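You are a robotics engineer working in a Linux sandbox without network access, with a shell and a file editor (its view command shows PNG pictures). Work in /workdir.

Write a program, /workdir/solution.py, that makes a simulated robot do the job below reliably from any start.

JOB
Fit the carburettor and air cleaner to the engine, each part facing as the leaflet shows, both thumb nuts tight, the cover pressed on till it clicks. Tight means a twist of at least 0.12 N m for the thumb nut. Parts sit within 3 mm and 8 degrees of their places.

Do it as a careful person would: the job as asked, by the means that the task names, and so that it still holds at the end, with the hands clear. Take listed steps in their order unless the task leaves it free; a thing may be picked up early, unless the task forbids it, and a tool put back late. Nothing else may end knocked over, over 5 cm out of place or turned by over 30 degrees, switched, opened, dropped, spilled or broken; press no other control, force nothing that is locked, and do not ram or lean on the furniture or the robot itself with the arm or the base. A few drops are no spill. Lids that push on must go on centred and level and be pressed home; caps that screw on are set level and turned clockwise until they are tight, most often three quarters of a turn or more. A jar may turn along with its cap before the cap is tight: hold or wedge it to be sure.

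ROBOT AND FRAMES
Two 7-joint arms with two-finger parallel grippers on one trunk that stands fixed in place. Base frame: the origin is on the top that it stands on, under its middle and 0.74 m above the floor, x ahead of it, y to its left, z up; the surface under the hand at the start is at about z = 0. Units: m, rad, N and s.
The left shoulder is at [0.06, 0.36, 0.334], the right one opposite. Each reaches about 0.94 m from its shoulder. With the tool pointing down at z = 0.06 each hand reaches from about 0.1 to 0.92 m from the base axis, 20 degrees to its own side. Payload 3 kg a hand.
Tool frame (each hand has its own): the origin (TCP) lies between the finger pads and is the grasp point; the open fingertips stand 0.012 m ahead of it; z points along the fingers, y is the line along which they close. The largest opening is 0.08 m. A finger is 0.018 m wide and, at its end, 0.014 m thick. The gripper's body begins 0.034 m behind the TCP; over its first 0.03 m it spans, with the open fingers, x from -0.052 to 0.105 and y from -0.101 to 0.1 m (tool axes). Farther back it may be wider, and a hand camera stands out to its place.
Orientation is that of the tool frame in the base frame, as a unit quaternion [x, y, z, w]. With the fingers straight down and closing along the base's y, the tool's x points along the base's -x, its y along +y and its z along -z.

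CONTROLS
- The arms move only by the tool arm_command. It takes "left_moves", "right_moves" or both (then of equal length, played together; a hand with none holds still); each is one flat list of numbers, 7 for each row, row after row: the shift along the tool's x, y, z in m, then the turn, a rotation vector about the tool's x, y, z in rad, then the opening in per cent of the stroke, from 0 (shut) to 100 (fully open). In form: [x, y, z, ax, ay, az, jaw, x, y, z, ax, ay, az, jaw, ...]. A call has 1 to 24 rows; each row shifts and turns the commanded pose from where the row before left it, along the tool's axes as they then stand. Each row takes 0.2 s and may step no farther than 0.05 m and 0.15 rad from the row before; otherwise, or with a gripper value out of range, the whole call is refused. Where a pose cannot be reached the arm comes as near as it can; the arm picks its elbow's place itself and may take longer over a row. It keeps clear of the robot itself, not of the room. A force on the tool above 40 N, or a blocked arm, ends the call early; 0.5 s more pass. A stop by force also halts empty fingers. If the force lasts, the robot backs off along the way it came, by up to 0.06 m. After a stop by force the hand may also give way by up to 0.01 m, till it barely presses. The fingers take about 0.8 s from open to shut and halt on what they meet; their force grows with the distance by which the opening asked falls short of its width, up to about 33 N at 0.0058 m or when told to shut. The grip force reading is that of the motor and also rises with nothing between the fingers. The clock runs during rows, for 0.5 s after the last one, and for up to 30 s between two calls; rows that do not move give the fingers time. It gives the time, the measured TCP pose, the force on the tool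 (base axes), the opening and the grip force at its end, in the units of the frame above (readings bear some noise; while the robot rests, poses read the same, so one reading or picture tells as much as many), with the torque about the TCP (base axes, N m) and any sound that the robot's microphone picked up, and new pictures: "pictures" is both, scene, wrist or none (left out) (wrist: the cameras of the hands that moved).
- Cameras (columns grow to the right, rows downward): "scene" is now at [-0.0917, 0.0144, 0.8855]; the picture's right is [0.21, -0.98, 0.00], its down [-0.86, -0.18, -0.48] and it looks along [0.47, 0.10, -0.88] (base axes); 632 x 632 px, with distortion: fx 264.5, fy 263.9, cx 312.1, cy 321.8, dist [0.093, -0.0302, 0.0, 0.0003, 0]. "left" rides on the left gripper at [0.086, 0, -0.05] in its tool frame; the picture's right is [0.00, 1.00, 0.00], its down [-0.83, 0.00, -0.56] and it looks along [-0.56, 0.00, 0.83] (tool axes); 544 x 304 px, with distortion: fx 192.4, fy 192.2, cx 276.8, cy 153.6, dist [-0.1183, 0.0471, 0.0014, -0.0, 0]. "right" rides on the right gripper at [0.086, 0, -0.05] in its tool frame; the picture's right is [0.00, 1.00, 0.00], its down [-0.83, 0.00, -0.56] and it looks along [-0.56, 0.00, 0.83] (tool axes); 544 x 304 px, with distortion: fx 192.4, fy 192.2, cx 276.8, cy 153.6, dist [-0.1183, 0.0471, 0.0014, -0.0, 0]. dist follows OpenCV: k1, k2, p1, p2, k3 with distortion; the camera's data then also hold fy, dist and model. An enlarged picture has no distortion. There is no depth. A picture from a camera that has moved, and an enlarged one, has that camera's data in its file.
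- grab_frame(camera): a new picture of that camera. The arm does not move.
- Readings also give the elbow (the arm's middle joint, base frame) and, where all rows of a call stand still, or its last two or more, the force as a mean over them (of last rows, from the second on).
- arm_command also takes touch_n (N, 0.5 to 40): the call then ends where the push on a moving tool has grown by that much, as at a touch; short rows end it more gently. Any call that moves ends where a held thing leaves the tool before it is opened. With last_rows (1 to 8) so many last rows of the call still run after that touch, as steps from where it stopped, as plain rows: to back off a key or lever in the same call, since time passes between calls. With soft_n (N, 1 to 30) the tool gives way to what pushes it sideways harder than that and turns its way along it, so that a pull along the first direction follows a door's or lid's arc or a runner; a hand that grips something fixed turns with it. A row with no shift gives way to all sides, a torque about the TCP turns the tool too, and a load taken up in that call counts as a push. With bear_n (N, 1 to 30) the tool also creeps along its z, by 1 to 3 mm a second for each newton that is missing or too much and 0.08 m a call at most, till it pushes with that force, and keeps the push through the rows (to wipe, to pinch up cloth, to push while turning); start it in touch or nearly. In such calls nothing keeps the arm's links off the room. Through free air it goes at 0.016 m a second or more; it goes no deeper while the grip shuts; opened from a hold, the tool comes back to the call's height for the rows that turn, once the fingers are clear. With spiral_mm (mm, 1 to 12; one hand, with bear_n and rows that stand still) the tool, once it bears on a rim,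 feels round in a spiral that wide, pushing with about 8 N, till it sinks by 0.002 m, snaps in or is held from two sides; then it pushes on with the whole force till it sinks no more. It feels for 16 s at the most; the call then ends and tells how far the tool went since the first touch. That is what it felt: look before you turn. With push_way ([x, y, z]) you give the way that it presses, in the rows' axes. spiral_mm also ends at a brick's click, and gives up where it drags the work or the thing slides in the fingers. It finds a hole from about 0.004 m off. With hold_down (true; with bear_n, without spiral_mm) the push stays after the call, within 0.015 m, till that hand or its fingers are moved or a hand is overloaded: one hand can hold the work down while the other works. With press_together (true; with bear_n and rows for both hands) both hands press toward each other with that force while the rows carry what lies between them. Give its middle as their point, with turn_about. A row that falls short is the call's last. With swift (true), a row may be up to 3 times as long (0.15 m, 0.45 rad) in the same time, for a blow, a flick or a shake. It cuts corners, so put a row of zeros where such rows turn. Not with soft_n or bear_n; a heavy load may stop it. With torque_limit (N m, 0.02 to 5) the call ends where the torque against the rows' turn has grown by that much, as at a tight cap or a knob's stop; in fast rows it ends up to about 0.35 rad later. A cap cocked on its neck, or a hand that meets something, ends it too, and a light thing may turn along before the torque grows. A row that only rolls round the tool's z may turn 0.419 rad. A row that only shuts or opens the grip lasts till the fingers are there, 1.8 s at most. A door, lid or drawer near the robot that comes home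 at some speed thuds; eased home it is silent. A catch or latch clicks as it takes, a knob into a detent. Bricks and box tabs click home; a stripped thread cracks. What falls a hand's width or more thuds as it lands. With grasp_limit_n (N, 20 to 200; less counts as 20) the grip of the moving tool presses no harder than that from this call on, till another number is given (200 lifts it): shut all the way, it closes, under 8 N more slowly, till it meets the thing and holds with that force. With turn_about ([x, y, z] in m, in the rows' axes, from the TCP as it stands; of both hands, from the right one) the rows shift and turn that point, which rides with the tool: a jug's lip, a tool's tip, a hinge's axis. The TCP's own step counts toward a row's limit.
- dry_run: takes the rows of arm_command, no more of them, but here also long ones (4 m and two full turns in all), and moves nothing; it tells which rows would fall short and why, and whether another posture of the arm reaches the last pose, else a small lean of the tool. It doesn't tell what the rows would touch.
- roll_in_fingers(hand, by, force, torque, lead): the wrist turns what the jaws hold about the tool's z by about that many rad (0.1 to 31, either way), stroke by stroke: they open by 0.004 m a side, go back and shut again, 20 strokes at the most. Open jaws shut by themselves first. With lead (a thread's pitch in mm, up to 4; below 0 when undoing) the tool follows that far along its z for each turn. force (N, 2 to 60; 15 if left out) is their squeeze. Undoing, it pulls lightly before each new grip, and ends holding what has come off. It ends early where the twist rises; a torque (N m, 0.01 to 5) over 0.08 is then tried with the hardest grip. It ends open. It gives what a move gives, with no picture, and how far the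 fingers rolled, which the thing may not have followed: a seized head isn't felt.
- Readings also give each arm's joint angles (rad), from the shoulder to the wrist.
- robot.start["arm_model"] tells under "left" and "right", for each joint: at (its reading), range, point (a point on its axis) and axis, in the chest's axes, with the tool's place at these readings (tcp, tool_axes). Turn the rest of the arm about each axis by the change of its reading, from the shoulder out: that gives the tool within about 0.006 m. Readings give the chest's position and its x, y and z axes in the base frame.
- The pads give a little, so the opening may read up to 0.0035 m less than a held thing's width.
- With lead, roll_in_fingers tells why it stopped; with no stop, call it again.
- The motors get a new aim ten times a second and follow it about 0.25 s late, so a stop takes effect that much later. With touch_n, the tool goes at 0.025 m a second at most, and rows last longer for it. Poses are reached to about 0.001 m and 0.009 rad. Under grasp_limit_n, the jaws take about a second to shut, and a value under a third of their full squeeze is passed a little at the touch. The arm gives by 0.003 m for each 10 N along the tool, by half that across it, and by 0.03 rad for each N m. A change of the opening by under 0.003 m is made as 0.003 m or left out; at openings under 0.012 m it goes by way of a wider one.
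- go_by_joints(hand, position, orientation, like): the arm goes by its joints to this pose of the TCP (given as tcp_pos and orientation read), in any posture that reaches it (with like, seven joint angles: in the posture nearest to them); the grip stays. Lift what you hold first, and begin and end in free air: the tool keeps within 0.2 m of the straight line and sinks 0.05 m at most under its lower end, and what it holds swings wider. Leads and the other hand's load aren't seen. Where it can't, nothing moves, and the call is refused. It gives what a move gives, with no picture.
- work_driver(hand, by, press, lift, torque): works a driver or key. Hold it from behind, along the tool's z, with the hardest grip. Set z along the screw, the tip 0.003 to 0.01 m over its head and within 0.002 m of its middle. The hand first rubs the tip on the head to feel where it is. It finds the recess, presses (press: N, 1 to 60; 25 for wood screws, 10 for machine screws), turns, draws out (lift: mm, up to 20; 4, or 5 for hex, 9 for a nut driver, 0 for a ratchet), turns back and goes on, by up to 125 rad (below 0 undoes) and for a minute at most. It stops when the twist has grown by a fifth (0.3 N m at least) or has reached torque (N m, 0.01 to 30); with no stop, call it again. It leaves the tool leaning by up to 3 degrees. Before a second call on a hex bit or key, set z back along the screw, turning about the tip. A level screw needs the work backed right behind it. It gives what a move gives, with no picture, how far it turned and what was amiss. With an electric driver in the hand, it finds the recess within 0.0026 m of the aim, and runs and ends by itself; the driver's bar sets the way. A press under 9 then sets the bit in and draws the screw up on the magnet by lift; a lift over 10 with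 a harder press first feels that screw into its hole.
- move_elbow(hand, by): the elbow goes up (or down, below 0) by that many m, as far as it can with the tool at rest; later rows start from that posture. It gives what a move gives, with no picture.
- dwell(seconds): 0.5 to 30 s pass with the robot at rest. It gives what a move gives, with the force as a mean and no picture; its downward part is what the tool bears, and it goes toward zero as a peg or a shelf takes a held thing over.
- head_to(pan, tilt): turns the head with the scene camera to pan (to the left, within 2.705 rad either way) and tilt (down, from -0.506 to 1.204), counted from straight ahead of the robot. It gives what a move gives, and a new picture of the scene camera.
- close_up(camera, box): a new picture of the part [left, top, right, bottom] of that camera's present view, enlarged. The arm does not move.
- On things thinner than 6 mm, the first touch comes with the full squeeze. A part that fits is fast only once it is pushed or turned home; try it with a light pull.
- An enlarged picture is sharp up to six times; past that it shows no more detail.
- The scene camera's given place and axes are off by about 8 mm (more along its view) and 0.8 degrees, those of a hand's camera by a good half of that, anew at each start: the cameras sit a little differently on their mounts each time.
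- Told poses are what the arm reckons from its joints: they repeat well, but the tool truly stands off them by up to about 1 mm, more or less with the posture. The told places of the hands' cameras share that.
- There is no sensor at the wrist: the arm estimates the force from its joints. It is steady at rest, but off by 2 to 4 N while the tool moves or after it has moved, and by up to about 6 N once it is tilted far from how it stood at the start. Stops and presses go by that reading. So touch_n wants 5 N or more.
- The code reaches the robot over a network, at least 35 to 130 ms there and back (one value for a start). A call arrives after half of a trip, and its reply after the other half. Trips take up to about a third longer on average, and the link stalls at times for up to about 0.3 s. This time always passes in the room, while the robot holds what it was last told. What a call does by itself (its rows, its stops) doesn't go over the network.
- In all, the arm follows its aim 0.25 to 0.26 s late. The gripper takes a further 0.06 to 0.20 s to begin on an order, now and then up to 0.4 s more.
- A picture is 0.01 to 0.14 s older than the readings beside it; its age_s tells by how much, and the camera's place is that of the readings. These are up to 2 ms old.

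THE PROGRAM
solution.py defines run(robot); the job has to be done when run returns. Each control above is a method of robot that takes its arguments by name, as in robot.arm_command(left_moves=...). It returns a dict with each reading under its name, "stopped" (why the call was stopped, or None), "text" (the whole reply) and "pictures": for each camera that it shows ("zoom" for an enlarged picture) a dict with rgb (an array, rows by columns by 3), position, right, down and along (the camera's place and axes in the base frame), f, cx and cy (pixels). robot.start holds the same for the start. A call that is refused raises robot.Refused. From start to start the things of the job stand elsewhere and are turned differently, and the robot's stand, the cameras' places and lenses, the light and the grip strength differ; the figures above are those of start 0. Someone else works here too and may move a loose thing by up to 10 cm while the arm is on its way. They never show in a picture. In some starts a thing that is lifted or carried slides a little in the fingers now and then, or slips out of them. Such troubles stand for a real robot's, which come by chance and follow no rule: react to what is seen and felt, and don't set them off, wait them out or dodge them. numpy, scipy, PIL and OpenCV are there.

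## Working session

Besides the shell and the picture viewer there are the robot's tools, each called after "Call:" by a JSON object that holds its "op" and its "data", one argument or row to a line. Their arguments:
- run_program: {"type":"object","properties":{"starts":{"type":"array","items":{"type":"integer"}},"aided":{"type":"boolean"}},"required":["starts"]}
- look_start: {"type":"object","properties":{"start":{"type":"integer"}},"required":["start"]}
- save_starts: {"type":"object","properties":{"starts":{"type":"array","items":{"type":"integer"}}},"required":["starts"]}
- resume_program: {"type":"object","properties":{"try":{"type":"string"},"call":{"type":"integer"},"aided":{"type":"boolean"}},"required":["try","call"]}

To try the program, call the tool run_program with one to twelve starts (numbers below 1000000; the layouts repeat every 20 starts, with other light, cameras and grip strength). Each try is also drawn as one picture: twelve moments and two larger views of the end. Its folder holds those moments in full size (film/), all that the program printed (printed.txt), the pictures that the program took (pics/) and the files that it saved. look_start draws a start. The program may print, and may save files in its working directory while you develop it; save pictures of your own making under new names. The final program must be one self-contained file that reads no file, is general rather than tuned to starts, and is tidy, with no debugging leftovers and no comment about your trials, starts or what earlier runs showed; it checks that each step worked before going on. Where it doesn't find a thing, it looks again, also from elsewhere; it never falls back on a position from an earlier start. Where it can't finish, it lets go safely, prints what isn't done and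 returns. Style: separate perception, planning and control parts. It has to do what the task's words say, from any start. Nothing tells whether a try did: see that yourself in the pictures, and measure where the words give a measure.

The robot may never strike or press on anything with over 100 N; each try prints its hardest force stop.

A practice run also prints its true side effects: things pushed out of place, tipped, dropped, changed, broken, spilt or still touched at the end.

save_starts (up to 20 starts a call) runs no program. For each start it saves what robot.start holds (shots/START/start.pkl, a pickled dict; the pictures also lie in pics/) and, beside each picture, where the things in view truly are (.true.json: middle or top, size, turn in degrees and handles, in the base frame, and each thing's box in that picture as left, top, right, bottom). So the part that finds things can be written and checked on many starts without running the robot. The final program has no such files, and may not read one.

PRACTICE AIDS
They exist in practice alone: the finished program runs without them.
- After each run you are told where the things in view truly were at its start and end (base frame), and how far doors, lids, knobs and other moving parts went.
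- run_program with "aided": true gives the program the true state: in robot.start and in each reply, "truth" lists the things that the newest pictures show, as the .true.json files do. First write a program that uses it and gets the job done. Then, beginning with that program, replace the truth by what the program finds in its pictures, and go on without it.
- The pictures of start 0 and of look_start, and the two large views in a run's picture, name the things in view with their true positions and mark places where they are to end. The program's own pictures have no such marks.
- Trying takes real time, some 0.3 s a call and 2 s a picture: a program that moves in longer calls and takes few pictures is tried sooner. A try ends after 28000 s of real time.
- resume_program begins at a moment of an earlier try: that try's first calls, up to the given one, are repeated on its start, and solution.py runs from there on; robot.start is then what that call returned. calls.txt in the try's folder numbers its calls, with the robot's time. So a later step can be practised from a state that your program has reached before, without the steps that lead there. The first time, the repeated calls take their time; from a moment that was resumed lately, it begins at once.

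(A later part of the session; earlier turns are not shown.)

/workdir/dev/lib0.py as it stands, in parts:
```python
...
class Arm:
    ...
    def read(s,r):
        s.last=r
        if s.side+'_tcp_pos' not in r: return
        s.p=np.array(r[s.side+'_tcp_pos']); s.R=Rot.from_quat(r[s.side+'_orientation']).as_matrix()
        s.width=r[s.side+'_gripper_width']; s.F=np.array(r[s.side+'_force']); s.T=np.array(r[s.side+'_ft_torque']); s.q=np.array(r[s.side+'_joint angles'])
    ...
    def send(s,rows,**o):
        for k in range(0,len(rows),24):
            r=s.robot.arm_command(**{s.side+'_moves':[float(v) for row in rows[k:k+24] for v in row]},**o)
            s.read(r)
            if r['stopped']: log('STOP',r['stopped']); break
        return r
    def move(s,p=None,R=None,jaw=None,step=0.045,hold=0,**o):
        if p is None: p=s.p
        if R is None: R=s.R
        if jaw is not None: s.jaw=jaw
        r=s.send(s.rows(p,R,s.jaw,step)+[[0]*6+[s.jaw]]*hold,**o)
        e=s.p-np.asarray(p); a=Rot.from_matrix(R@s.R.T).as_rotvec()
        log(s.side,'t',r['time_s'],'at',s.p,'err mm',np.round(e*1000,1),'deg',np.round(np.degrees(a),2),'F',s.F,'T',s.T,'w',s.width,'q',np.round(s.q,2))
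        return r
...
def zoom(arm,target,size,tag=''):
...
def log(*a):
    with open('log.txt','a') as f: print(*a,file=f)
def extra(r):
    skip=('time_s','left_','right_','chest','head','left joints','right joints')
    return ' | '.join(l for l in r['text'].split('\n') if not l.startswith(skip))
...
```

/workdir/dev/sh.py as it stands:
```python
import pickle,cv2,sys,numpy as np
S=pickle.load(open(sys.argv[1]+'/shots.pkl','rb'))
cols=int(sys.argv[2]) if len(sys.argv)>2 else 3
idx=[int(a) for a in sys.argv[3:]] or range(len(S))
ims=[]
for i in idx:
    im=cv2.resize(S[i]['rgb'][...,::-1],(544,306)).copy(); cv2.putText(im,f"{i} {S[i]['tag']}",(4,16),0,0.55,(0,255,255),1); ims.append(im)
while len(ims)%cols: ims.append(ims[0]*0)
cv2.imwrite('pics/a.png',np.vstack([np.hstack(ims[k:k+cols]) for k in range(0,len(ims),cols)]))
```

View /workdir/pics/a.png

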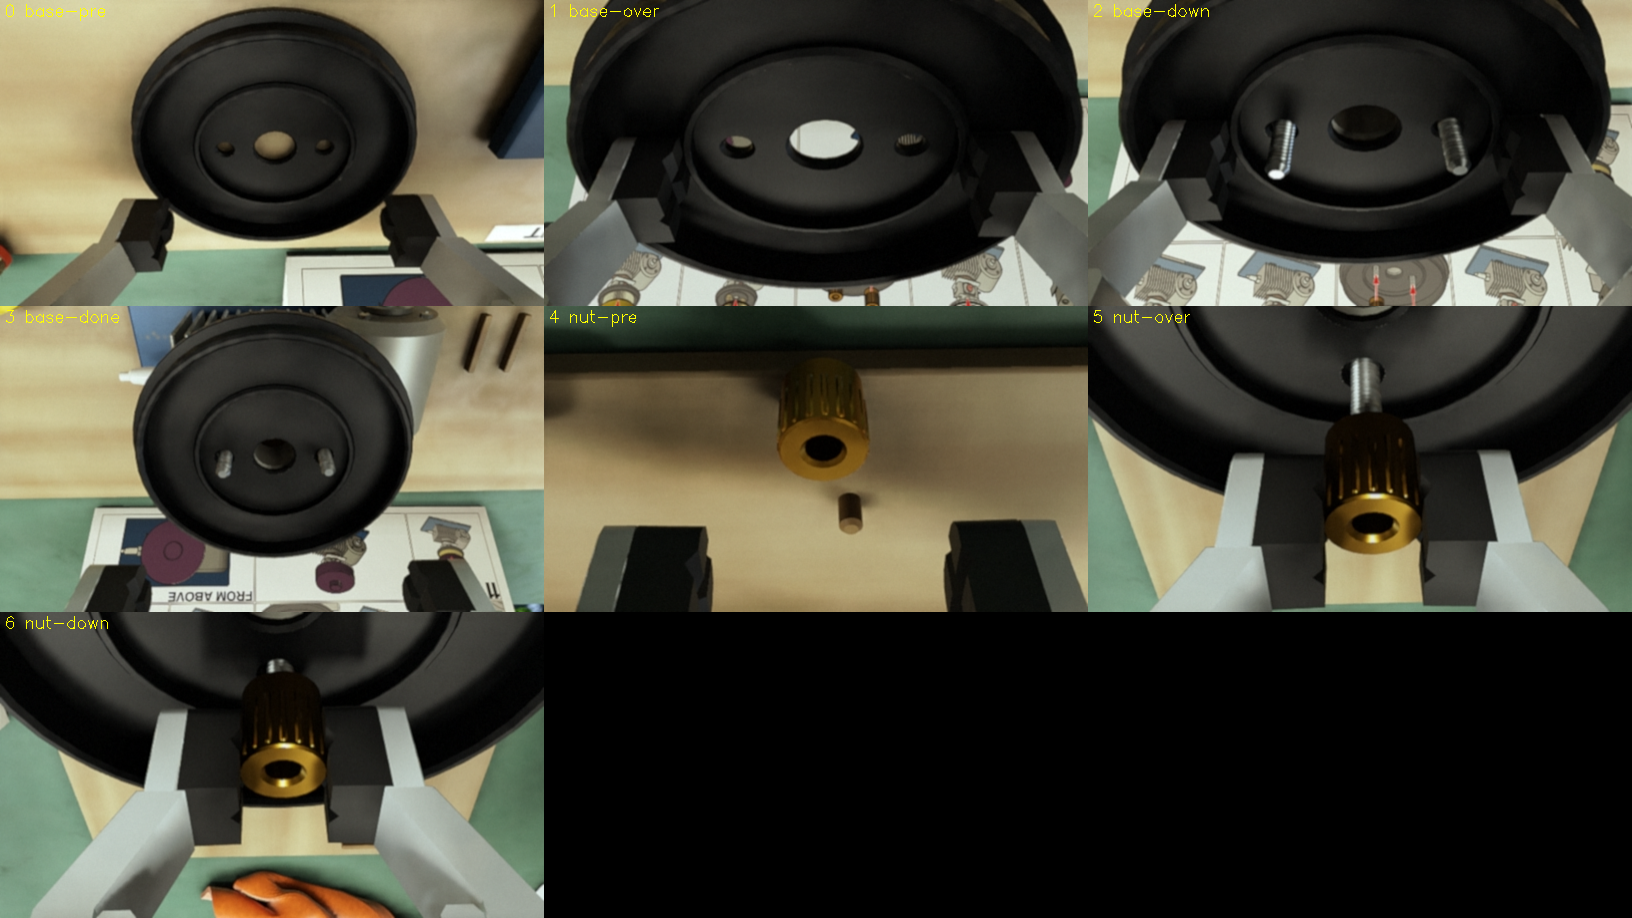

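```bash
cd /workdir && tail -3 runs/009_start19/calls.txt; cat > dev/e3.py <<'E'
class Abort(Exception): pass
C=np.array([0.375,-0.1503,0.098])
def show(z):
    log('TRUTH',[ (t['name'],t['centre'],t['yaw'],t['tilt']) for t in z['truth'] if 'yaw' in t and abs(t['centre'][1]-C[1])<0.04 and t['centre'][2]>0.08 and t['centre'][0]<0.5])
def run(robot):
    A=Arm(robot,'right')
    r=robot.dwell(seconds=0.5); A.read(r)
    for k in range(8):
        r=robot.roll_in_fingers(hand='right',by=6.28,force=15,torque=0.2,lead=1.0); A.read(r)
        log(r['time_s'],A.p,A.F,A.T,A.width,A.q[6],r['stopped'],extra(r),[k for k in r.keys() if not k.startswith(('left','right'))])
        z=zoom(A,[0.375,-0.128,0.17],0.05,'roll'); show(z)
        if r['stopped']: break
E
cat dev/lib0.py dev/kin1.py dev/e3.py > solution.py
```

```text
129 202.8 s close_up
130 204.5 s arm_command
131 204.6 s close_up
```

Call:
{"op": "resume_program", "data": {
  "try": "009_start19",
  "call": 130,
  "aided": true
}}

```text
start 19: the program ran to its end; ended at 443 s after 17 calls; force stops 0; side effects: none; picture: runs/010_start19/film.png
truly, at the start (base frame, m): intake gasket middle [0.29, 0.025, 0.02], turned -90.0 degrees; insulator block middle [0.262, 0.129, 0.018], turned 147.0 degrees; baffle plate middle [0.299, 0.215, 0.031], turned -90.0 degrees; intake gasket middle [0.37, 0.025, 0.02], turned -90.0 degrees; new carburettor middle [0.441, 0.158, 0.027], turned -155.0 degrees; filter base middle [0.437, -0.345, 0.017], turned -90.0 degrees; pleated element middle [0.505, -0.548, 0.024], turned -114.0 degrees; pre-filter sleeve middle [0.288, -0.34, 0.025], turned -90.0 degrees; thumb nut middle [0.229, -0.096, 0.019], turned -42.0 degrees; filter cover middle [0.279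, -0.555, 0.037], turned -176.0 degrees; intake leaflet middle [0.644, -0.129, 0.133], turned -91.0 degrees; short engine middle [0.375, -0.145, 0.09], turned -90.0 degrees; intake kit board middle [0.375, -0.15, 0.01], turned -90.0 degrees
truly, at the end (base frame, m): baffle plate middle [0.374, -0.15, 0.128], turned -89.0 degrees; new carburettor middle [0.368, -0.148, 0.136], turned -90.0 degrees; filter base middle [0.375, -0.149, 0.16], turned -90.0 degrees; pleated element middle [0.505, -0.549, 0.024], turned -114.0 degrees; pre-filter sleeve middle [0.288, -0.34, 0.025], turned -90.0 degrees; thumb nut middle [0.375, -0.128, 0.165], turned -119.0 degrees; thumb nut middle [0.228, -0.162, 0.019], turned -72.0 degrees; filter cover middle [0.279, -0.556, 0.037], turned -176.0 degrees; short engine middle [0.375, -0.145, 0.09], turned -90.0 degrees; intake kit board middle [0.375, -0.15, 0.01], turned -90.0 degrees; intake leaflet middle [0.644, -0.129, 0.133], turned -91.0 degrees; towel middle [0.338, 0.404, 0.022], its own corners [[0.307, 0.486, 0.003], [0.23, 0.409, 0.008], [0.449, 0.348, 0.003], [0.395, 0.474, 0.021]], 25% lying open
```

```bash
cd /workdir && cut -c1-900 runs/010_start19/log.txt; python3 dev/sh.py runs/010_start19 3
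```

```text
232.3 [ 0.3752 -0.128   0.1846] [0.6 2.1 1. ] [-0.2   0.04 -0.01] 0.0253 -0.962 None fingers rolled: 6.283 | strokes: 4 ['stopped', 'text', 'time_s', 'chest position', 'chest axes', 'head pan, tilt', 'fingers rolled', 'strokes', 'truth', 'pictures']
TRUTH [('intake gasket', [0.375, -0.15, 0.118], -90.0, 0), ('insulator block', [0.374, -0.15, 0.107], -90.0, 0), ('baffle plate', [0.374, -0.15, 0.127], -89.0, 0), ('intake gasket', [0.374, -0.15, 0.099], -90.0, 0), ('new carburettor', [0.368, -0.148, 0.136], -90.0, 0), ('filter base', [0.375, -0.149, 0.16], -90.0, 0), ('thumb nut', [0.375, -0.128, 0.171], 47.0, 0), ('short engine', [0.375, -0.145, 0.09], -90.0, 0)]
259.6 [ 0.3752 -0.1278  0.1832] [0.4 0.6 0.1] [-0.23  0.08  0.1 ] 0.0253 -0.97 None fingers rolled: 6.283 | strokes: 4 ['stopped', 'text', 'time_s', 'chest position', 'chest axes', 'head pan, tilt', 'fingers rolled', 'strokes', 'truth', 'pictures']
TRUTH [('intake gasket', [0.375, -0.15, 0.118], -90.0, 0), ('insulator block', [0.374, -0.15, 0.107], -90.0, 0), ('baffle plate', [0.374, -0.15, 0.127], -89.0, 0), ('intake gasket', [0.374, -0.15, 0.099], -90.0, 0), ('new carburettor', [0.368, -0.148, 0.136], -90.0, 0), ('filter base', [0.375, -0.149, 0.16], -90.0, 0), ('thumb nut', [0.375, -0.128, 0.17], 48.0, 0), ('short engine', [0.375, -0.145, 0.09], -90.0, 0)]
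287.3 [ 0.375  -0.1279  0.1811] [0.7 1.4 1. ] [-0.03  0.34 -0.12] 0.0253 -0.97 None fingers rolled: 6.283 | strokes: 4 ['stopped', 'text', 'time_s', 'chest position', 'chest axes', 'head pan, tilt', 'fingers rolled', 'strokes', 'truth', 'pictures']
TRUTH [('intake gasket', [0.375, -0.15, 0.118], -90.0, 0), ('insulator block', [0.374, -0.15, 0.107], -90.0, 0), ('baffle plate', [0.374, -0.15, 0.127], -89.0, 0), ('intake gasket', [0.374, -0.15, 0.099], -90.0, 0), ('new carburettor', [0.368, -0.148, 0.136], -90.0, 0), ('filter base', [0.375, -0.149, 0.16], -90.0, 0), ('thumb nut', [0.375, -0.128, 0.169], 49.0, 0), ('short engine', [0.375, -0.145, 0.09], -90.0, 0)]
314.8 [ 0.3752 -0.1273  0.1803] [-0.4  0.6  0.4] [-0.11  0.1  -0.11] 0.0253 -0.976 None fingers rolled: 6.283 | strokes: 4 ['stopped', 'text', 'time_s', 'chest position', 'chest axes', 'head pan, tilt', 'fingers rolled', 'strokes', 'truth', 'pictures']
TRUTH [('intake gasket', [0.375, -0.15, 0.118], -90.0, 0), ('insulator block', [0.374, -0.15, 0.108], -90.0, 0), ('baffle plate', [0.374, -0.15, 0.128], -89.0, 0), ('intake gasket', [0.374, -0.15, 0.099], -90.0, 0), ('new carburettor', [0.368, -0.148, 0.136], -90.0, 0), ('filter base', [0.375, -0.149, 0.16], -90.0, 0), ('thumb nut', [0.375, -0.128, 0.168], 50.0, 0), ('short engine', [0.375, -0.145, 0.09], -90.0, 0)]
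342.6 [ 0.3753 -0.128   0.1788] [1.4 1.3 1.5] [-0.29  0.3   0.09] 0.0253 -0.976 None fingers rolled: 6.283 | strokes: 4 ['stopped', 'text', 'time_s', 'chest position', 'chest axes', 'head pan, tilt', 'fingers rolled', 'strokes', 'truth', 'pictures']
TRUTH [('intake gasket', [0.375, -0.15, 0.118], -90.0, 0), ('insulator block', [0.374, -0.15, 0.108], -90.0, 0), ('baffle plate', [0.374, -0.15, 0.128], -89.0, 0), ('intake gasket', [0.374, -0.15, 0.099], -90.0, 0), ('new carburettor', [0.368, -0.148, 0.136], -90.0, 0), ('filter base', [0.375, -0.149, 0.16], -90.0, 0), ('thumb nut', [0.375, -0.128, 0.167], 51.0, 0), ('short engine', [0.375, -0.145, 0.09], -90.0, 0)]
370.5 [ 0.3751 -0.1283  0.1768] [0.6 2.2 0.1] [-0.41  0.17 -0.19] 0.0253 -0.984 None fingers rolled: 6.283 | strokes: 4 ['stopped', 'text', 'time_s', 'chest position', 'chest axes', 'head pan, tilt', 'fingers rolled', 'strokes', 'truth', 'pictures']
TRUTH [('intake gasket', [0.375, -0.15, 0.118], -90.0, 0), ('insulator block', [0.374, -0.15, 0.108], -90.0, 0), ('baffle plate', [0.374, -0.15, 0.128], -89.0, 0), ('intake gasket', [0.374, -0.15, 0.099], -90.0, 0), ('new carburettor', [0.368, -0.148, 0.136], -90.0, 0), ('filter base', [0.375, -0.149, 0.16], -90.0, 0), ('thumb nut', [0.375, -0.128, 0.166], 52.0, 0), ('short engine', [0.375, -0.145, 0.09], -90.0, 0)]
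411.4 [ 0.3751 -0.1283  0.1755] [1.5 2.3 0.2] [-0.36  0.33 -0.16] 0.0254 -0.995 None fingers rolled: 6.283 | strokes: 6 ['stopped', 'text', 'time_s', 'chest position', 'chest axes', 'head pan, tilt', 'fingers rolled', 'strokes', 'truth', 'pictures']
TRUTH [('intake gasket', [0.374, -0.15, 0.118], -90.0, 0), ('insulator block', [0.374, -0.15, 0.108], -90.0, 0), ('baffle plate', [0.374, -0.15, 0.128], -89.0, 0), ('intake gasket', [0.374, -0.15, 0.099], -90.0, 0), ('new carburettor', [0.368, -0.148, 0.136], -90.0, 0), ('filter base', [0.375, -0.149, 0.16], -90.0, 0), ('thumb nut', [0.375, -0.128, 0.165], -118.0, 0), ('short engine', [0.375, -0.145, 0.09], -90.0, 0)]
443.1 [ 0.3753 -0.1281  0.1746] [-0.5  1.9  1.2] [-0.38  0.1   0.1 ] 0.0254 -1.002 None fingers rolled: 6.283 | strokes: 4 ['stopped', 'text', 'time_s', 'chest position', 'chest axes', 'head pan, tilt', 'fingers rolled', 'strokes', 'truth', 'pictures']
TRUTH [('intake gasket', [0.374, -0.15, 0.118], -90.0, 0), ('insulator block', [0.374, -0.15, 0.108], -90.0, 0), ('baffle plate', [0.374, -0.15, 0.128], -89.0, 0), ('intake gasket', [0.374, -0.15, 0.099], -90.0, 0), ('new carburettor', [0.368, -0.148, 0.136], -90.0, 0), ('filter base', [0.375, -0.149, 0.16], -90.0, 0), ('thumb nut', [0.375, -0.128, 0.165], -119.0, 0), ('short engine', [0.375, -0.145, 0.09], -90.0, 0)]
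```

```bash
cd /workdir && tail -8 runs/010_start19/calls.txt; cat > dev/e3.py <<'E'
class Abort(Exception): pass
C=np.array([0.375,-0.1503,0.098])
def nut(robot):
    z=robot.close_up(camera='right',box=[200,100,340,250])
    return [ (t['name'][:6],t['centre'],t['yaw']) for t in z['truth'] if t['name'] in('thumb nut','filter base','short engine') and t['centre'][0]>0.3]
def run(robot):
    A=Arm(robot,'right')
    r=robot.dwell(seconds=0.5); A.read(r)
    A.move(A.p+[0,0,0.001])
    r=A.move(jaw=0,hold=5,grasp_limit_n=200); log('grip',r['right_grip_force'],A.T,nut(robot))
    for s in [0.05]*10+[0.1]*4+[-0.05]*10+[-0.1]*6:
        r=A.send([[0,0,0,0,0,s,0],[0]*7,[0]*7,[0]*7])
        log(s,round(A.q[6],3),A.T,A.F,A.width,extra(r),nut(robot))
E
cat dev/lib0.py dev/kin1.py dev/e3.py > solution.py
```

```text
140 342.6 s roll_in_fingers
141 342.7 s close_up
142 370.5 s roll_in_fingers
143 370.5 s close_up
144 411.4 s roll_in_fingers
145 411.4 s close_up
146 443.1 s roll_in_fingers
147 443.1 s close_up
```

Call:
{"op": "resume_program", "data": {
  "try": "010_start19",
  "call": 146,
  "aided": true
}}

```text
start 19: the program ran to its end; ended at 490 s after 64 calls; force stops 0; side effects: ca nut0 is still touched; picture: runs/011_start19/film.png
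truly, at the start (base frame, m): intake gasket middle [0.29, 0.025, 0.02], turned -90.0 degrees; insulator block middle [0.262, 0.129, 0.018], turned 147.0 degrees; baffle plate middle [0.299, 0.215, 0.031], turned -90.0 degrees; intake gasket middle [0.37, 0.025, 0.02], turned -90.0 degrees; new carburettor middle [0.441, 0.158, 0.027], turned -155.0 degrees; filter base middle [0.437, -0.345, 0.017], turned -90.0 degrees; pleated element middle [0.505, -0.548, 0.024], turned -114.0 degrees; pre-filter sleeve middle [0.288, -0.34, 0.025], turned -90.0 degrees; thumb nut middle [0.229, -0.096, 0.019], turned -42.0 degrees; filter cover middle [0.279, -0.555, 0.037], turned -176.0 degrees; intake leaflet middle [0.644, -0.129, 0.133], turned -91.0 degrees; short engine middle [0.375, -0.145, 0.09], turned -90.0 degrees; intake kit board middle [0.375, -0.15, 0.01], turned -90.0 degrees
truly, at the end (base frame, m): new carburettor middle [0.369, -0.148, 0.136], turned -90.0 degrees; filter base middle [0.376, -0.15, 0.16], turned -90.0 degrees; pleated element middle [0.505, -0.549, 0.024], turned -114.0 degrees; pre-filter sleeve middle [0.288, -0.34, 0.025], turned -90.0 degrees; thumb nut middle [0.375, -0.128, 0.165], turned -77.0 degrees; thumb nut middle [0.228, -0.162, 0.019], turned -72.0 degrees; filter cover middle [0.279, -0.556, 0.036], turned -176.0 degrees; short engine middle [0.375, -0.145, 0.09], turned -90.0 degrees; intake kit board middle [0.375, -0.15, 0.01], turned -90.0 degrees; intake leaflet middle [0.644, -0.129, 0.133], turned -91.0 degrees; towel middle [0.338, 0.404, 0.022], its own corners [[0.307, 0.486, 0.003], [0.23, 0.409, 0.008], [0.449, 0.348, 0.003], [0.395, 0.474, 0.021]], 25% lying open
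```

```bash
cd /workdir && cut -c1-300 runs/011_start19/log.txt | sed "s/('filter'.*('thumb/('thumb/"
```

```text
right t 444.9 at [ 0.3752 -0.1282  0.1756] err mm [ 0.2 -0.2  0. ] deg [0. 0. 0.] F [0.4 0.2 1.1] T [-0.21  0.2   0.04] w 0.0254 q [ 0.48 -0.18  0.16  2.73  0.08  0.6  -1.  ]
right t 446.9 at [ 0.3752 -0.1281  0.1755] err mm [ 0.   0.1 -0.1] deg [0. 0. 0.] F [0.3 0.4 1.5] T [-0.23  0.22  0.03] w 0.015 q [ 0.48 -0.18  0.16  2.73  0.08  0.6  -1.  ]
grip 37.4 [-0.23  0.22  0.03] [('thumb ', [0.375, -0.128, 0.165], -119.0), ('short ', [0.375, -0.145, 0.09], -90.0)]
0.05 -0.962 [-0.28 -0.02  0.04] [-0.6  2.   1. ] 0.0153  [('thumb ', [0.375, -0.128, 0.165], -120.0), ('short ', [0.375, -0.145, 0.09], -90.0)]
0.05 -0.908 [-0.22  0.13  0.19] [0.  3.3 0.8] 0.0153  [('thumb ', [0.375, -0.128, 0.165], -120.0), ('short ', [0.375, -0.145, 0.09], -90.0)]
0.05 -0.852 [-0.21  0.35  0.12] [1.9 0.5 1.4] 0.0153  [('thumb ', [0.375, -0.128, 0.165], -120.0), ('short ', [0.375, -0.145, 0.09], -90.0)]
0.05 -0.813 [-0.25 -0.06  0.23] [-0.4  2.1  1.5] 0.0153  [('thumb ', [0.375, -0.128, 0.165], -121.0), ('short ', [0.375, -0.145, 0.09], -90.0)]
0.05 -0.763 [-0.13 -0.14  0.17] [0.2 1.1 0.7] 0.015  [('thumb ', [0.375, -0.128, 0.165], -121.0), ('short ', [0.375, -0.145, 0.09], -90.0)]
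0.05 -0.712 [-0.29  0.02  0.12] [ 0.7  3.  -0.7] 0.015  [('thumb ', [0.375, -0.128, 0.165], -121.0), ('short ', [0.375, -0.145, 0.09], -90.0)]
0.05 -0.663 [-0.33  0.15  0.02] [0.4 2.  1. ] 0.0151  [('thumb ', [0.375, -0.128, 0.165], -121.0), ('short ', [0.375, -0.145, 0.09], -90.0)]
0.05 -0.62 [-0.44  0.09  0.06] [0.1 2.7 1.5] 0.0151  [('thumb ', [0.375, -0.128, 0.165], -121.0), ('short ', [0.375, -0.145, 0.09], -90.0)]
0.05 -0.565 [-0.39  0.09  0.14] [0.4 2.5 1.1] 0.015  [('thumb ', [0.375, -0.128, 0.165], -122.0), ('short ', [0.375, -0.145, 0.09], -90.0)]
0.05 -0.522 [-0.39  0.12  0.05] [0.6 1.9 0.1] 0.015  [('thumb ', [0.375, -0.128, 0.165], -122.0), ('short ', [0.375, -0.145, 0.09], -90.0)]
0.1 -0.414 [-0.12 -0.11  0.16] [-1.1  0.6 -0.2] 0.0147  [('thumb ', [0.375, -0.128, 0.165], -122.0), ('short ', [0.375, -0.145, 0.09], -90.0)]
0.1 -0.318 [-0.39  0.05  0.14] [0.1 2.9 0.7] 0.015  [('thumb ', [0.375, -0.128, 0.165], -122.0), ('short ', [0.375, -0.145, 0.09], -90.0)]
0.1 -0.222 [-0.37  0.13  0.31] [0.1 2.5 0.7] 0.0149  [('thumb ', [0.375, -0.128, 0.165], -123.0), ('short ', [0.375, -0.145, 0.09], -90.0)]
0.1 -0.129 [-0.29  0.    0.03] [0.3 4.5 0.9] 0.0153  [('thumb ', [0.375, -0.128, 0.165], -123.0), ('short ', [0.375, -0.145, 0.09], -90.0)]
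-0.05 -0.166 [-0.29  0.08 -0.2 ] [0.1 2.1 1.4] 0.015  [('thumb ', [0.375, -0.128, 0.165], -122.0), ('short ', [0.375, -0.145, 0.09], -90.0)]
-0.05 -0.216 [-0.23  0.04 -0.03] [0.7 2.7 0.5] 0.015  [('thumb ', [0.375, -0.128, 0.165], -122.0), ('short ', [0.375, -0.145, 0.09], -90.0)]
-0.05 -0.265 [ 0.08 -0.09 -0.1 ] [0.3 1.7 1.9] 0.0151  [('thumb ', [0.375, -0.128, 0.165], -121.0), ('short ', [0.375, -0.145, 0.09], -90.0)]
-0.05 -0.314 [-0.31  0.09 -0.08] [0.4 2.  1.5] 0.0151  [('thumb ', [0.375, -0.128, 0.165], -121.0), ('short ', [0.375, -0.145, 0.09], -90.0)]
-0.05 -0.37 [-0.25  0.12 -0.17] [0.  1.  0.9] 0.015  [('thumb ', [0.375, -0.128, 0.165], -120.0), ('short ', [0.375, -0.145, 0.09], -90.0)]
-0.05 -0.412 [-0.25 -0.08 -0.1 ] [-0.6  0.8  0.4] 0.015  [('thumb ', [0.375, -0.128, 0.165], -119.0), ('short ', [0.375, -0.145, 0.09], -90.0)]
-0.05 -0.454 [-0.16 -0.01 -0.13] [-0.1  1.2  1.5] 0.015  [('thumb ', [0.375, -0.128, 0.165], -118.0), ('short ', [0.375, -0.145, 0.09], -90.0)]
-0.05 -0.504 [-0.21 -0.17  0.01] [-1.   1.5  0.8] 0.015  [('thumb ', [0.375, -0.128, 0.165], -116.0), ('short ', [0.375, -0.145, 0.09], -90.0)]
-0.05 -0.557 [-0.23 -0.15  0.03] [-0.7  1.7  0.8] 0.015  [('thumb ', [0.375, -0.128, 0.165], -113.0), ('short ', [0.375, -0.145, 0.09], -90.0)]
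-0.05 -0.604 [-0.35 -0.14  0.14] [-0.2  2.7 -0.1] 0.0147  [('thumb ', [0.375, -0.128, 0.165], -111.0), ('short ', [0.375, -0.145, 0.09], -90.0)]
-0.1 -0.703 [-0.33 -0.34 -0.13] [-0.7  2.4  0.4] 0.0147  [('thumb ', [0.375, -0.128, 0.165], -105.0), ('short ', [0.375, -0.145, 0.09], -90.0)]
-0.1 -0.798 [-0.11 -0.15 -0.02] [-0.1  1.5  1.5] 0.0147  [('thumb ', [0.375, -0.128, 0.165], -100.0), ('short ', [0.375, -0.145, 0.09], -90.0)]
-0.1 -0.894 [-0.12 -0.16  0.02] [-0.9 -0.3  0.3] 0.0147  [('thumb ', [0.375, -0.128, 0.165], -94.0), ('short ', [0.375, -0.145, 0.09], -90.0)]
-0.1 -0.995 [-0.31 -0.32  0.05] [-1.9  1.6  0.8] 0.0147  [('thumb ', [0.375, -0.128, 0.165], -88.0), ('short ', [0.375, -0.145, 0.09], -90.0)]
-0.1 -1.094 [-0.14 -0.35  0.03] [-0.3  1.4  1. ] 0.0147  [('thumb ', [0.375, -0.128, 0.165], -83.0), ('short ', [0.375, -0.145, 0.09], -90.0)]
-0.1 -1.197 [-0.24 -0.03  0.21] [0.  2.  2.1] 0.0147  [('thumb ', [0.375, -0.128, 0.165], -77.0), ('short ', [0.375, -0.145, 0.09], -90.0)]
```

```bash
cd /workdir
cat > dev/e3.py <<'E'
class Abort(Exception): pass
C=np.array([0.375,-0.1503,0.098])
def nut(robot):
    z=robot.close_up(camera='right',box=[200,100,340,250])
    return [ (t['name'][:6],t['centre'],t['yaw']) for t in z['truth'] if t['name'] in('thumb nut',) and t['centre'][0]>0.3]
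def run(robot):
    A=Arm(robot,'right')
    r=robot.dwell(seconds=0.5); A.read(r)
    for by,tq in ((6.28,0.15),(3,0.15),(3,0.2),(3,0.3),(3,0.1)):
        r=robot.roll_in_fingers(hand='right',by=by,force=60,torque=tq,lead=1.0); A.read(r)
        log(by,tq,r['time_s'],A.p,A.T,A.width,r['stopped'],extra(r),nut(robot))
    A.move([A.p[0],A.p[1],0.1735+0.012-0.006])
    r=A.move(jaw=0,hold=5,grasp_limit_n=200); log('grip',r['right_grip_force'],A.T,nut(robot))
    for k in range(6):
        r=A.send([[0,0,0.0015,0,0,0,0]]*2)
        log(A.p,A.F,A.width,r['stopped'],extra(r))
        if r['stopped']: break
    A.move(jaw=32,hold=4); log(nut(robot))
E
cat dev/lib0.py dev/kin1.py dev/e3.py > solution.py
```

```text
(no output)
```

Call:
{"op": "resume_program", "data": {
  "try": "010_start19",
  "call": 142,
  "aided": true
}}

```text
start 19: the program ran to its end; ended at 477 s after 21 calls; force stops 1, the hardest at 44 N; side effects: none; picture: runs/012_start19/film.png
truly, at the start (base frame, m): intake gasket middle [0.29, 0.025, 0.02], turned -90.0 degrees; insulator block middle [0.262, 0.129, 0.018], turned 147.0 degrees; baffle plate middle [0.299, 0.215, 0.031], turned -90.0 degrees; intake gasket middle [0.37, 0.025, 0.02], turned -90.0 degrees; new carburettor middle [0.441, 0.158, 0.027], turned -155.0 degrees; filter base middle [0.437, -0.345, 0.017], turned -90.0 degrees; pleated element middle [0.505, -0.548, 0.024], turned -114.0 degrees; pre-filter sleeve middle [0.288, -0.34, 0.025], turned -90.0 degrees; thumb nut middle [0.229, -0.096, 0.019], turned -42.0 degrees; filter cover middle [0.279, -0.555, 0.037], turned -176.0 degrees; intake leaflet middle [0.644, -0.129, 0.133], turned -91.0 degrees; short engine middle [0.375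, -0.145, 0.09], turned -90.0 degrees; intake kit board middle [0.375, -0.15, 0.01], turned -90.0 degrees
truly, at the end (base frame, m): new carburettor middle [0.368, -0.148, 0.136], turned -90.0 degrees; filter base middle [0.375, -0.149, 0.16], turned -90.0 degrees; pleated element middle [0.505, -0.549, 0.024], turned -114.0 degrees; pre-filter sleeve middle [0.288, -0.34, 0.025], turned -90.0 degrees; thumb nut middle [0.375, -0.128, 0.165], turned -126.0 degrees; thumb nut middle [0.228, -0.162, 0.019], turned -72.0 degrees; filter cover middle [0.279, -0.556, 0.036], turned -176.0 degrees; short engine middle [0.375, -0.145, 0.09], turned -90.0 degrees; intake kit board middle [0.375, -0.15, 0.01], turned -90.0 degrees; intake leaflet middle [0.644, -0.129, 0.133], turned -91.0 degrees; towel middle [0.338, 0.404, 0.022], its own corners [[0.307, 0.486, 0.003], [0.23, 0.409, 0.008], [0.449, 0.348, 0.003], [0.395, 0.474, 0.021]], 25% lying open
```

```bash
cd /workdir; cut -c1-500 runs/012_start19/log.txt
```

```text
6.28 0.15 396.5 [ 0.3752 -0.128   0.1759] [-0.15  0.17  0.08] 0.025 the twist at the wrist rose to the torque asked for fingers rolled: 2.862 | strokes: 4 | stopped: the twist at the wrist rose to the torque asked for [('thumb ', [0.375, -0.128, 0.165], -115.0)]
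3 0.15 408.9 [ 0.3751 -0.1281  0.1758] [-0.16  0.17 -0.15] 0.025 the twist at the wrist rose to the torque asked for fingers rolled: 0.035 | strokes: 2 | stopped: the twist at the wrist rose to the torque asked for [('thumb ', [0.375, -0.128, 0.165], -118.0)]
3 0.2 420.0 [ 0.3752 -0.1282  0.1755] [-0.17  0.25  0.08] 0.025 None fingers rolled: 3.002 | strokes: 2 [('thumb ', [0.375, -0.128, 0.165], -124.0)]
3 0.3 447.6 [ 0.3751 -0.1279  0.1747] [-0.01  0.13  0.13] 0.0253 None fingers rolled: 3.002 | strokes: 3 [('thumb ', [0.375, -0.128, 0.165], -127.0)]
3 0.1 467.2 [ 0.3751 -0.128   0.1744] [-0.12  0.07 -0.05] 0.0249 the twist at the wrist rose to the torque asked for fingers rolled: 0.0 | strokes: 2 | stopped: the twist at the wrist rose to the torque asked for [('thumb ', [0.375, -0.128, 0.165], -126.0)]
right t 468.0 at [ 0.3749 -0.1281  0.1798] err mm [-0.2 -0.1  0.3] deg [0.1  0.05 0.  ] F [0.3 1.5 0.1] T [-0.19  0.19 -0.28] w 0.0249 q [ 0.42 -0.2   0.23  2.74  0.09  0.59 -0.42]
right t 470.0 at [ 0.3749 -0.1281  0.1797] err mm [ 0.   0.  -0.1] deg [0. 0. 0.] F [0.3 1.4 0.4] T [-0.19  0.14 -0.33] w 0.0147 q [ 0.42 -0.2   0.23  2.74  0.09  0.59 -0.42]
grip 36.6 [-0.19  0.14 -0.33] [('thumb ', [0.375, -0.128, 0.165], -126.0)]
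[ 0.375  -0.1281  0.1797] [-2.4 -0.8  8.6] 0.0147 None 
[ 0.375  -0.1281  0.1797] [-5.3 -2.5 16.7] 0.0147 None 
[ 0.375  -0.1281  0.1797] [-7.5 -4.1 24.3] 0.0147 None 
[ 0.375  -0.1281  0.1797] [-9.9 -5.7 32.2] 0.0147 None 
STOP stopped in row 2 (right hand): the force on the tool passed its limit at 44 N (the readings are from after the stop); the commanded pose is now the measured one
[ 0.375  -0.128   0.1797] [0.3 1.5 0.9] 0.0147 stopped in row 2 (right hand): the force on the tool passed its limit at 44 N (the readings are from after the stop); the commanded pose is now the measured one stops so far: 1, the hardest at 44 N | stopped in row 2 (right hand): the force on the tool passed its limit at 44 N (the readings are from after the stop); the commanded pose is now the measured one
right t 476.8 at [ 0.375  -0.128   0.1797] err mm [0. 0. 0.] deg [0. 0. 0.] F [0.  1.3 0.3] T [-0.25  0.16 -0.29] w 0.0257 q [ 0.41 -0.2   0.23  2.74  0.09  0.58 -0.42]
[('thumb ', [0.375, -0.128, 0.165], -126.0)]
```

```bash
cd /workdir && tail -22 runs/012_start19/calls.txt | head -14; cat > dev/e3.py <<'E'
def nut(robot):
    z=robot.close_up(camera='right',box=[200,100,340,250])
    return [ (t['name'][:6],t['centre'],t['yaw']) for t in z['truth'] if t['name'] in('thumb nut',) and t['centre'][0]>0.3]
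def run(robot):
    A=Arm(robot,'right')
    r=robot.dwell(seconds=0.5); A.read(r)
    p0=np.array([0.3751,-0.1281,0]); R0=A.R.copy()
    for depth in (0.008,0.015):
      for jaw in (32,0):
        A.move(jaw=32,hold=4); A.move(p0+[0,0,0.1735+0.012-depth],R0)
        r=A.move(jaw=jaw,hold=5,grasp_limit_n=200); T=[]
        for k in range(40):
            r=A.send([[0,0,0,0,0,0.04,jaw]]); T.append(A.T[2])
        log('RES depth',depth,'jaw',jaw,'grip',r['right_grip_force'],'mean',np.mean(T[3:]).round(3),'sd',np.std(T[3:]).round(3),nut(robot))
        A.move(jaw=32,hold=4); A.move(None,R0)
        for tl in (0.1,0.15,0.2,0.25,0.3,0.4):
            out=[]
            for k in range(2):
                A.move(jaw=jaw,hold=5); q=A.q[6]
                r=A.send([[0,0,0,0,0,0.04,jaw]]*15,torque_limit=tl); out.append(round(A.q[6]-q,2))
                A.move(jaw=32,hold=4); A.move(p0+[0,0,0.1735+0.012-depth],R0)
            log('RES limit',tl,out,nut(robot),extra(r)[:80])
E
cat dev/lib0.py dev/kin1.py dev/e3.py > solution.py
```

```text
142 370.5 s roll_in_fingers
143 371.5 s dwell
144 396.5 s roll_in_fingers
145 396.5 s close_up
146 408.9 s roll_in_fingers
147 408.9 s close_up
148 420.0 s roll_in_fingers
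149 420.1 s close_up
150 447.6 s roll_in_fingers
151 447.7 s close_up
152 467.2 s roll_in_fingers
153 467.3 s close_up
154 468.0 s arm_command
155 470.0 s arm_command
```

Call:
{"op": "resume_program", "data": {
  "try": "010_start19",
  "call": 146,
  "aided": true
}}

```text
start 19: the program ran to its end; ended at 973 s after 401 calls; force stops 1, the hardest at 50 N; side effects: ca base is still touched; picture: runs/013_start19/film.png
truly, at the start (base frame, m): intake gasket middle [0.29, 0.025, 0.02], turned -90.0 degrees; insulator block middle [0.262, 0.129, 0.018], turned 147.0 degrees; baffle plate middle [0.299, 0.215, 0.031], turned -90.0 degrees; intake gasket middle [0.37, 0.025, 0.02], turned -90.0 degrees; new carburettor middle [0.441, 0.158, 0.027], turned -155.0 degrees; filter base middle [0.437, -0.345, 0.017], turned -90.0 degrees; pleated element middle [0.505, -0.548, 0.024], turned -114.0 degrees; pre-filter sleeve middle [0.288, -0.34, 0.025], turned -90.0 degrees; thumb nut middle [0.229, -0.096, 0.019], turned -42.0 degrees; filter cover middle [0.279, -0.555, 0.037], turned -176.0 degrees; intake leaflet middle [0.644, -0.129, 0.133], turned -91.0 degrees; short engine middle [0.375, -0.145, 0.09], turned -90.0 degrees; intake kit board middle [0.375, -0.15, 0.01], turned -90.0 degrees
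truly, at the end (base frame, m): new carburettor middle [0.371, -0.144, 0.136], turned -87.0 degrees; filter base middle [0.378, -0.145, 0.16], turned -85.0 degrees; pleated element middle [0.506, -0.549, 0.024], turned -114.0 degrees; pre-filter sleeve middle [0.288, -0.339, 0.025], turned -90.0 degrees; thumb nut middle [0.377, -0.123, 0.165], turned -164.0 degrees; thumb nut middle [0.228, -0.161, 0.019], turned -72.0 degrees; filter cover middle [0.277, -0.555, 0.036], turned -176.0 degrees; short engine middle [0.377, -0.14, 0.09], turned -87.0 degrees; intake kit board middle [0.375, -0.149, 0.01], turned -90.0 degrees; intake leaflet middle [0.644, -0.129, 0.133], turned -91.0 degrees; towel middle [0.338, 0.404, 0.022], its own corners [[0.307, 0.486, 0.003], [0.23, 0.409, 0.008], [0.449, 0.348, 0.003], [0.395, 0.474, 0.021]], 25% lying open
```

```bash
cd /workdir; grep RES runs/013_start19/log.txt | cut -c1-200
```

```text
RES depth 0.008 jaw 32 grip 0.0 mean 0.052 sd 0.089 [('thumb ', [0.375, -0.128, 0.165], -119.0)]
RES limit 0.1 [np.float64(0.57), np.float64(0.06)] [('thumb ', [0.375, -0.128, 0.165], -119.0)] stopped in row 3 (right hand): the torque grew by the amount asked; the commande
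RES limit 0.15 [np.float64(0.58), np.float64(0.57)] [('thumb ', [0.375, -0.128, 0.165], -119.0)] 
RES limit 0.2 [np.float64(0.19), np.float64(0.58)] [('thumb ', [0.375, -0.128, 0.165], -119.0)] 
RES limit 0.25 [np.float64(0.57), np.float64(0.59)] [('thumb ', [0.375, -0.128, 0.165], -119.0)] 
RES limit 0.3 [np.float64(0.58), np.float64(0.58)] [('thumb ', [0.375, -0.128, 0.165], -119.0)] 
RES limit 0.4 [np.float64(0.59), np.float64(0.58)] [('thumb ', [0.375, -0.128, 0.165], -119.0)] 
RES depth 0.008 jaw 0 grip 37.2 mean 0.169 sd 0.092 [('thumb ', [0.375, -0.128, 0.165], -125.0)]
RES limit 0.1 [np.float64(0.01), np.float64(0.01)] [('thumb ', [0.375, -0.128, 0.165], -125.0)] stopped in row 2 (right hand): the torque grew by the amount asked; the commande
RES limit 0.15 [np.float64(0.02), np.float64(0.02)] [('thumb ', [0.375, -0.128, 0.165], -125.0)] stopped in row 2 (right hand): the torque grew by the amount asked; the commande
RES limit 0.2 [np.float64(0.03), np.float64(0.06)] [('thumb ', [0.375, -0.128, 0.165], -125.0)] stopped in row 3 (right hand): the torque grew by the amount asked; the commande
RES limit 0.25 [np.float64(0.58), np.float64(0.07)] [('thumb ', [0.375, -0.128, 0.165], -127.0)] stopped in row 3 (right hand): the torque grew by the amount asked; the commande
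RES limit 0.3 [np.float64(0.32), np.float64(0.59)] [('thumb ', [0.375, -0.128, 0.165], -129.0)] 
RES limit 0.4 [np.float64(0.58), np.float64(0.58)] [('thumb ', [0.375, -0.128, 0.165], -130.0)] 
RES depth 0.015 jaw 32 grip 0.1 mean 0.061 sd 0.089 [('thumb ', [0.375, -0.128, 0.165], -127.0)]
RES limit 0.1 [np.float64(0.09), np.float64(0.33)] [('thumb ', [0.378, -0.125, 0.165], -123.0)] stopped in row 10 (right hand): the torque grew by the amount asked; the command
RES limit 0.15 [np.float64(0.05), np.float64(0.58)] [('thumb ', [0.378, -0.125, 0.165], -123.0)] 
RES limit 0.2 [np.float64(0.0), np.float64(0.19)] [('thumb ', [0.379, -0.125, 0.165], -122.0)] stopped in row 6 (right hand): the torque grew by the amount asked; the commande
RES limit 0.25 [np.float64(0.57), np.float64(0.24)] [('thumb ', [0.379, -0.125, 0.165], -121.0)] stopped in row 7 (right hand): the torque grew by the amount asked; the commande
RES limit 0.3 [np.float64(0.3), np.float64(0.57)] [('thumb ', [0.379, -0.125, 0.165], -121.0)] 
RES limit 0.4 [np.float64(0.57), np.float64(0.57)] [('thumb ', [0.379, -0.124, 0.165], -121.0)] 
RES depth 0.015 jaw 0 grip 37.3 mean 0.296 sd 0.169 [('thumb ', [0.379, -0.124, 0.165], -159.0)]
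RES limit 0.1 [np.float64(0.29), np.float64(0.03)] [('thumb ', [0.378, -0.124, 0.165], -160.0)] stops so far: 1, the hardest at 50 N | stopped in row 2 (right hand): the torque
RES limit 0.15 [np.float64(0.04), np.float64(0.04)] [('thumb ', [0.378, -0.124, 0.165], -159.0)] stops so far: 1, the hardest at 50 N | stopped in row 3 (right hand): the torque
RES limit 0.2 [np.float64(0.08), np.float64(0.13)] [('thumb ', [0.378, -0.124, 0.165], -158.0)] stops so far: 1, the hardest at 50 N | stopped in row 4 (right hand): the torque
RES limit 0.25 [np.float64(0.13), np.float64(0.59)] [('thumb ', [0.378, -0.124, 0.165], -159.0)] stops so far: 1, the hardest at 50 N
RES limit 0.3 [np.float64(0.17), np.float64(0.14)] [('thumb ', [0.377, -0.124, 0.165], -160.0)] stops so far: 1, the hardest at 50 N | stopped in row 5 (right hand): the torque
RES limit 0.4 [np.float64(0.42), np.float64(0.57)] [('thumb ', [0.377, -0.123, 0.165], -164.0)] stops so far: 1, the hardest at 50 N
```

```bash
cd /workdir
cat > dev/e3.py <<'E'
def nut(robot):
    z=robot.close_up(camera='right',box=[200,100,340,250])
    return [t['yaw'] for t in z['truth'] if t['name'] in('thumb nut','short engine') and t['centre'][0]>0.3]
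def run(robot):
    A=Arm(robot,'right')
    r=robot.dwell(seconds=0.5); A.read(r)
    p0=np.array([0.3751,-0.1281,0]); R0=A.R@Rot.from_rotvec([0,0,-0.5]).as_matrix()
    def turn(depth,dx,ang,step,R=R0,lim=200):
        A.move(jaw=32,hold=3); 
        p=p0+[0,0,0.1735+0.012-depth]+R[:,0]*dx
        A.move(p+[0,0,0.002],R); A.move(p,R)
        A.move(jaw=0,hold=5,grasp_limit_n=lim)
        n=int(round(abs(ang)/step))
        r=A.send([[0,0,0,0,0,np.sign(ang)*step,0]]*n,turn_about=[-dx,0,0])
        return nut(robot),A.width,r['right_grip_force']
    for depth,dx,step,lim in ((.006,0,.1,200),(.010,0,.1,20),(.010,0,.1,200),(.0115,0,.1,200),(.0115,0,.4,200),(.0115,0.003,.1,200),(.0115,0.0055,.1,200),(.0115,0,.025,200)):
        u=turn(.0115,0,-1.2,.1,R=R0@Rot.from_rotvec([0,0,1.2]).as_matrix())
        a=[turn(depth,dx,1.2,step,lim=lim) for k in range(3)]
        log('RES',depth,dx,step,lim,'undo',u[0],a)
    A.move(jaw=32,hold=3)
E
cat dev/lib0.py dev/kin1.py dev/e3.py > solution.py
```

```text
(no output)
```

Call:
{"op": "resume_program", "data": {
  "try": "010_start19",
  "call": 146,
  "aided": true
}}

```text
start 19: the program ran to its end; ended at 747 s after 197 calls; force stops 0; side effects: none; picture: runs/014_start19/film.png
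truly, at the start (base frame, m): intake gasket middle [0.29, 0.025, 0.02], turned -90.0 degrees; insulator block middle [0.262, 0.129, 0.018], turned 147.0 degrees; baffle plate middle [0.299, 0.215, 0.031], turned -90.0 degrees; intake gasket middle [0.37, 0.025, 0.02], turned -90.0 degrees; new carburettor middle [0.441, 0.158, 0.027], turned -155.0 degrees; filter base middle [0.437, -0.345, 0.017], turned -90.0 degrees; pleated element middle [0.505, -0.548, 0.024], turned -114.0 degrees; pre-filter sleeve middle [0.288, -0.34, 0.025], turned -90.0 degrees; thumb nut middle [0.229, -0.096, 0.019], turned -42.0 degrees; filter cover middle [0.279, -0.555, 0.037], turned -176.0 degrees; intake leaflet middle [0.644, -0.129, 0.133], turned -91.0 degrees; short engine middle [0.375, -0.145, 0.09], turned -90.0 degrees; intake kit board middle [0.375, -0.15, 0.01], turned -90.0 degrees
truly, at the end (base frame, m): new carburettor middle [0.368, -0.148, 0.136], turned -90.0 degrees; filter base middle [0.374, -0.15, 0.16], turned -90.0 degrees; pleated element middle [0.505, -0.549, 0.024], turned -114.0 degrees; pre-filter sleeve middle [0.288, -0.34, 0.025], turned -90.0 degrees; thumb nut middle [0.375, -0.128, 0.165], turned 36.0 degrees; filter cover middle [0.278, -0.556, 0.036], turned -176.0 degrees; short engine middle [0.375, -0.145, 0.09], turned -90.0 degrees; intake kit board middle [0.375, -0.15, 0.01], turned -90.0 degrees; intake leaflet middle [0.644, -0.129, 0.133], turned -91.0 degrees; towel middle [0.338, 0.404, 0.022], its own corners [[0.307, 0.486, 0.003], [0.23, 0.409, 0.008], [0.449, 0.348, 0.003], [0.395, 0.474, 0.021]], 25% lying open
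```

```bash
cd /workdir; grep RES runs/014_start19/log.txt | cut -c1-250; grep -c STOP runs/014_start19/log.txt
```

```text
RES 0.006 0 0.1 200 undo [113.0, -90.0] [([46.0, -90.0], 0.015, 36.6), ([41.0, -90.0], 0.0147, 37.0), ([40.0, -90.0], 0.0149, 37.1)]
RES 0.01 0 0.1 20 undo [107.0, -90.0] [([63.0, -90.0], 0.0153, 17.5), ([60.0, -90.0], 0.0154, 17.9), ([59.0, -90.0], 0.0154, 17.6)]
RES 0.01 0 0.1 200 undo [127.0, -90.0] [([58.0, -90.0], 0.0151, 36.8), ([40.0, -90.0], 0.0151, 36.9), ([38.0, -90.0], 0.0151, 37.1)]
RES 0.0115 0 0.1 200 undo [107.0, -90.0] [([46.0, -90.0], 0.015, 37.3), ([40.0, -90.0], 0.0151, 36.6), ([38.0, -90.0], 0.0151, 36.9)]
RES 0.0115 0 0.4 200 undo [107.0, -90.0] [([46.0, -90.0], 0.0151, 36.6), ([37.0, -90.0], 0.015, 36.9), ([36.0, -90.0], 0.015, 36.6)]
RES 0.0115 0.003 0.1 200 undo [64.0, -90.0] [([39.0, -90.0], 0.0151, 37.5), ([37.0, -90.0], 0.0151, 37.5), ([36.0, -90.0], 0.015, 37.0)]
RES 0.0115 0.0055 0.1 200 undo [65.0, -90.0] [([40.0, -90.0], 0.0151, 37.0), ([38.0, -90.0], 0.0151, 36.7), ([37.0, -90.0], 0.0151, 36.9)]
RES 0.0115 0 0.025 200 undo [106.0, -90.0] [([48.0, -90.0], 0.015, 36.7), ([39.0, -90.0], 0.0151, 37.4), ([36.0, -90.0], 0.015, 37.0)]
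0
```

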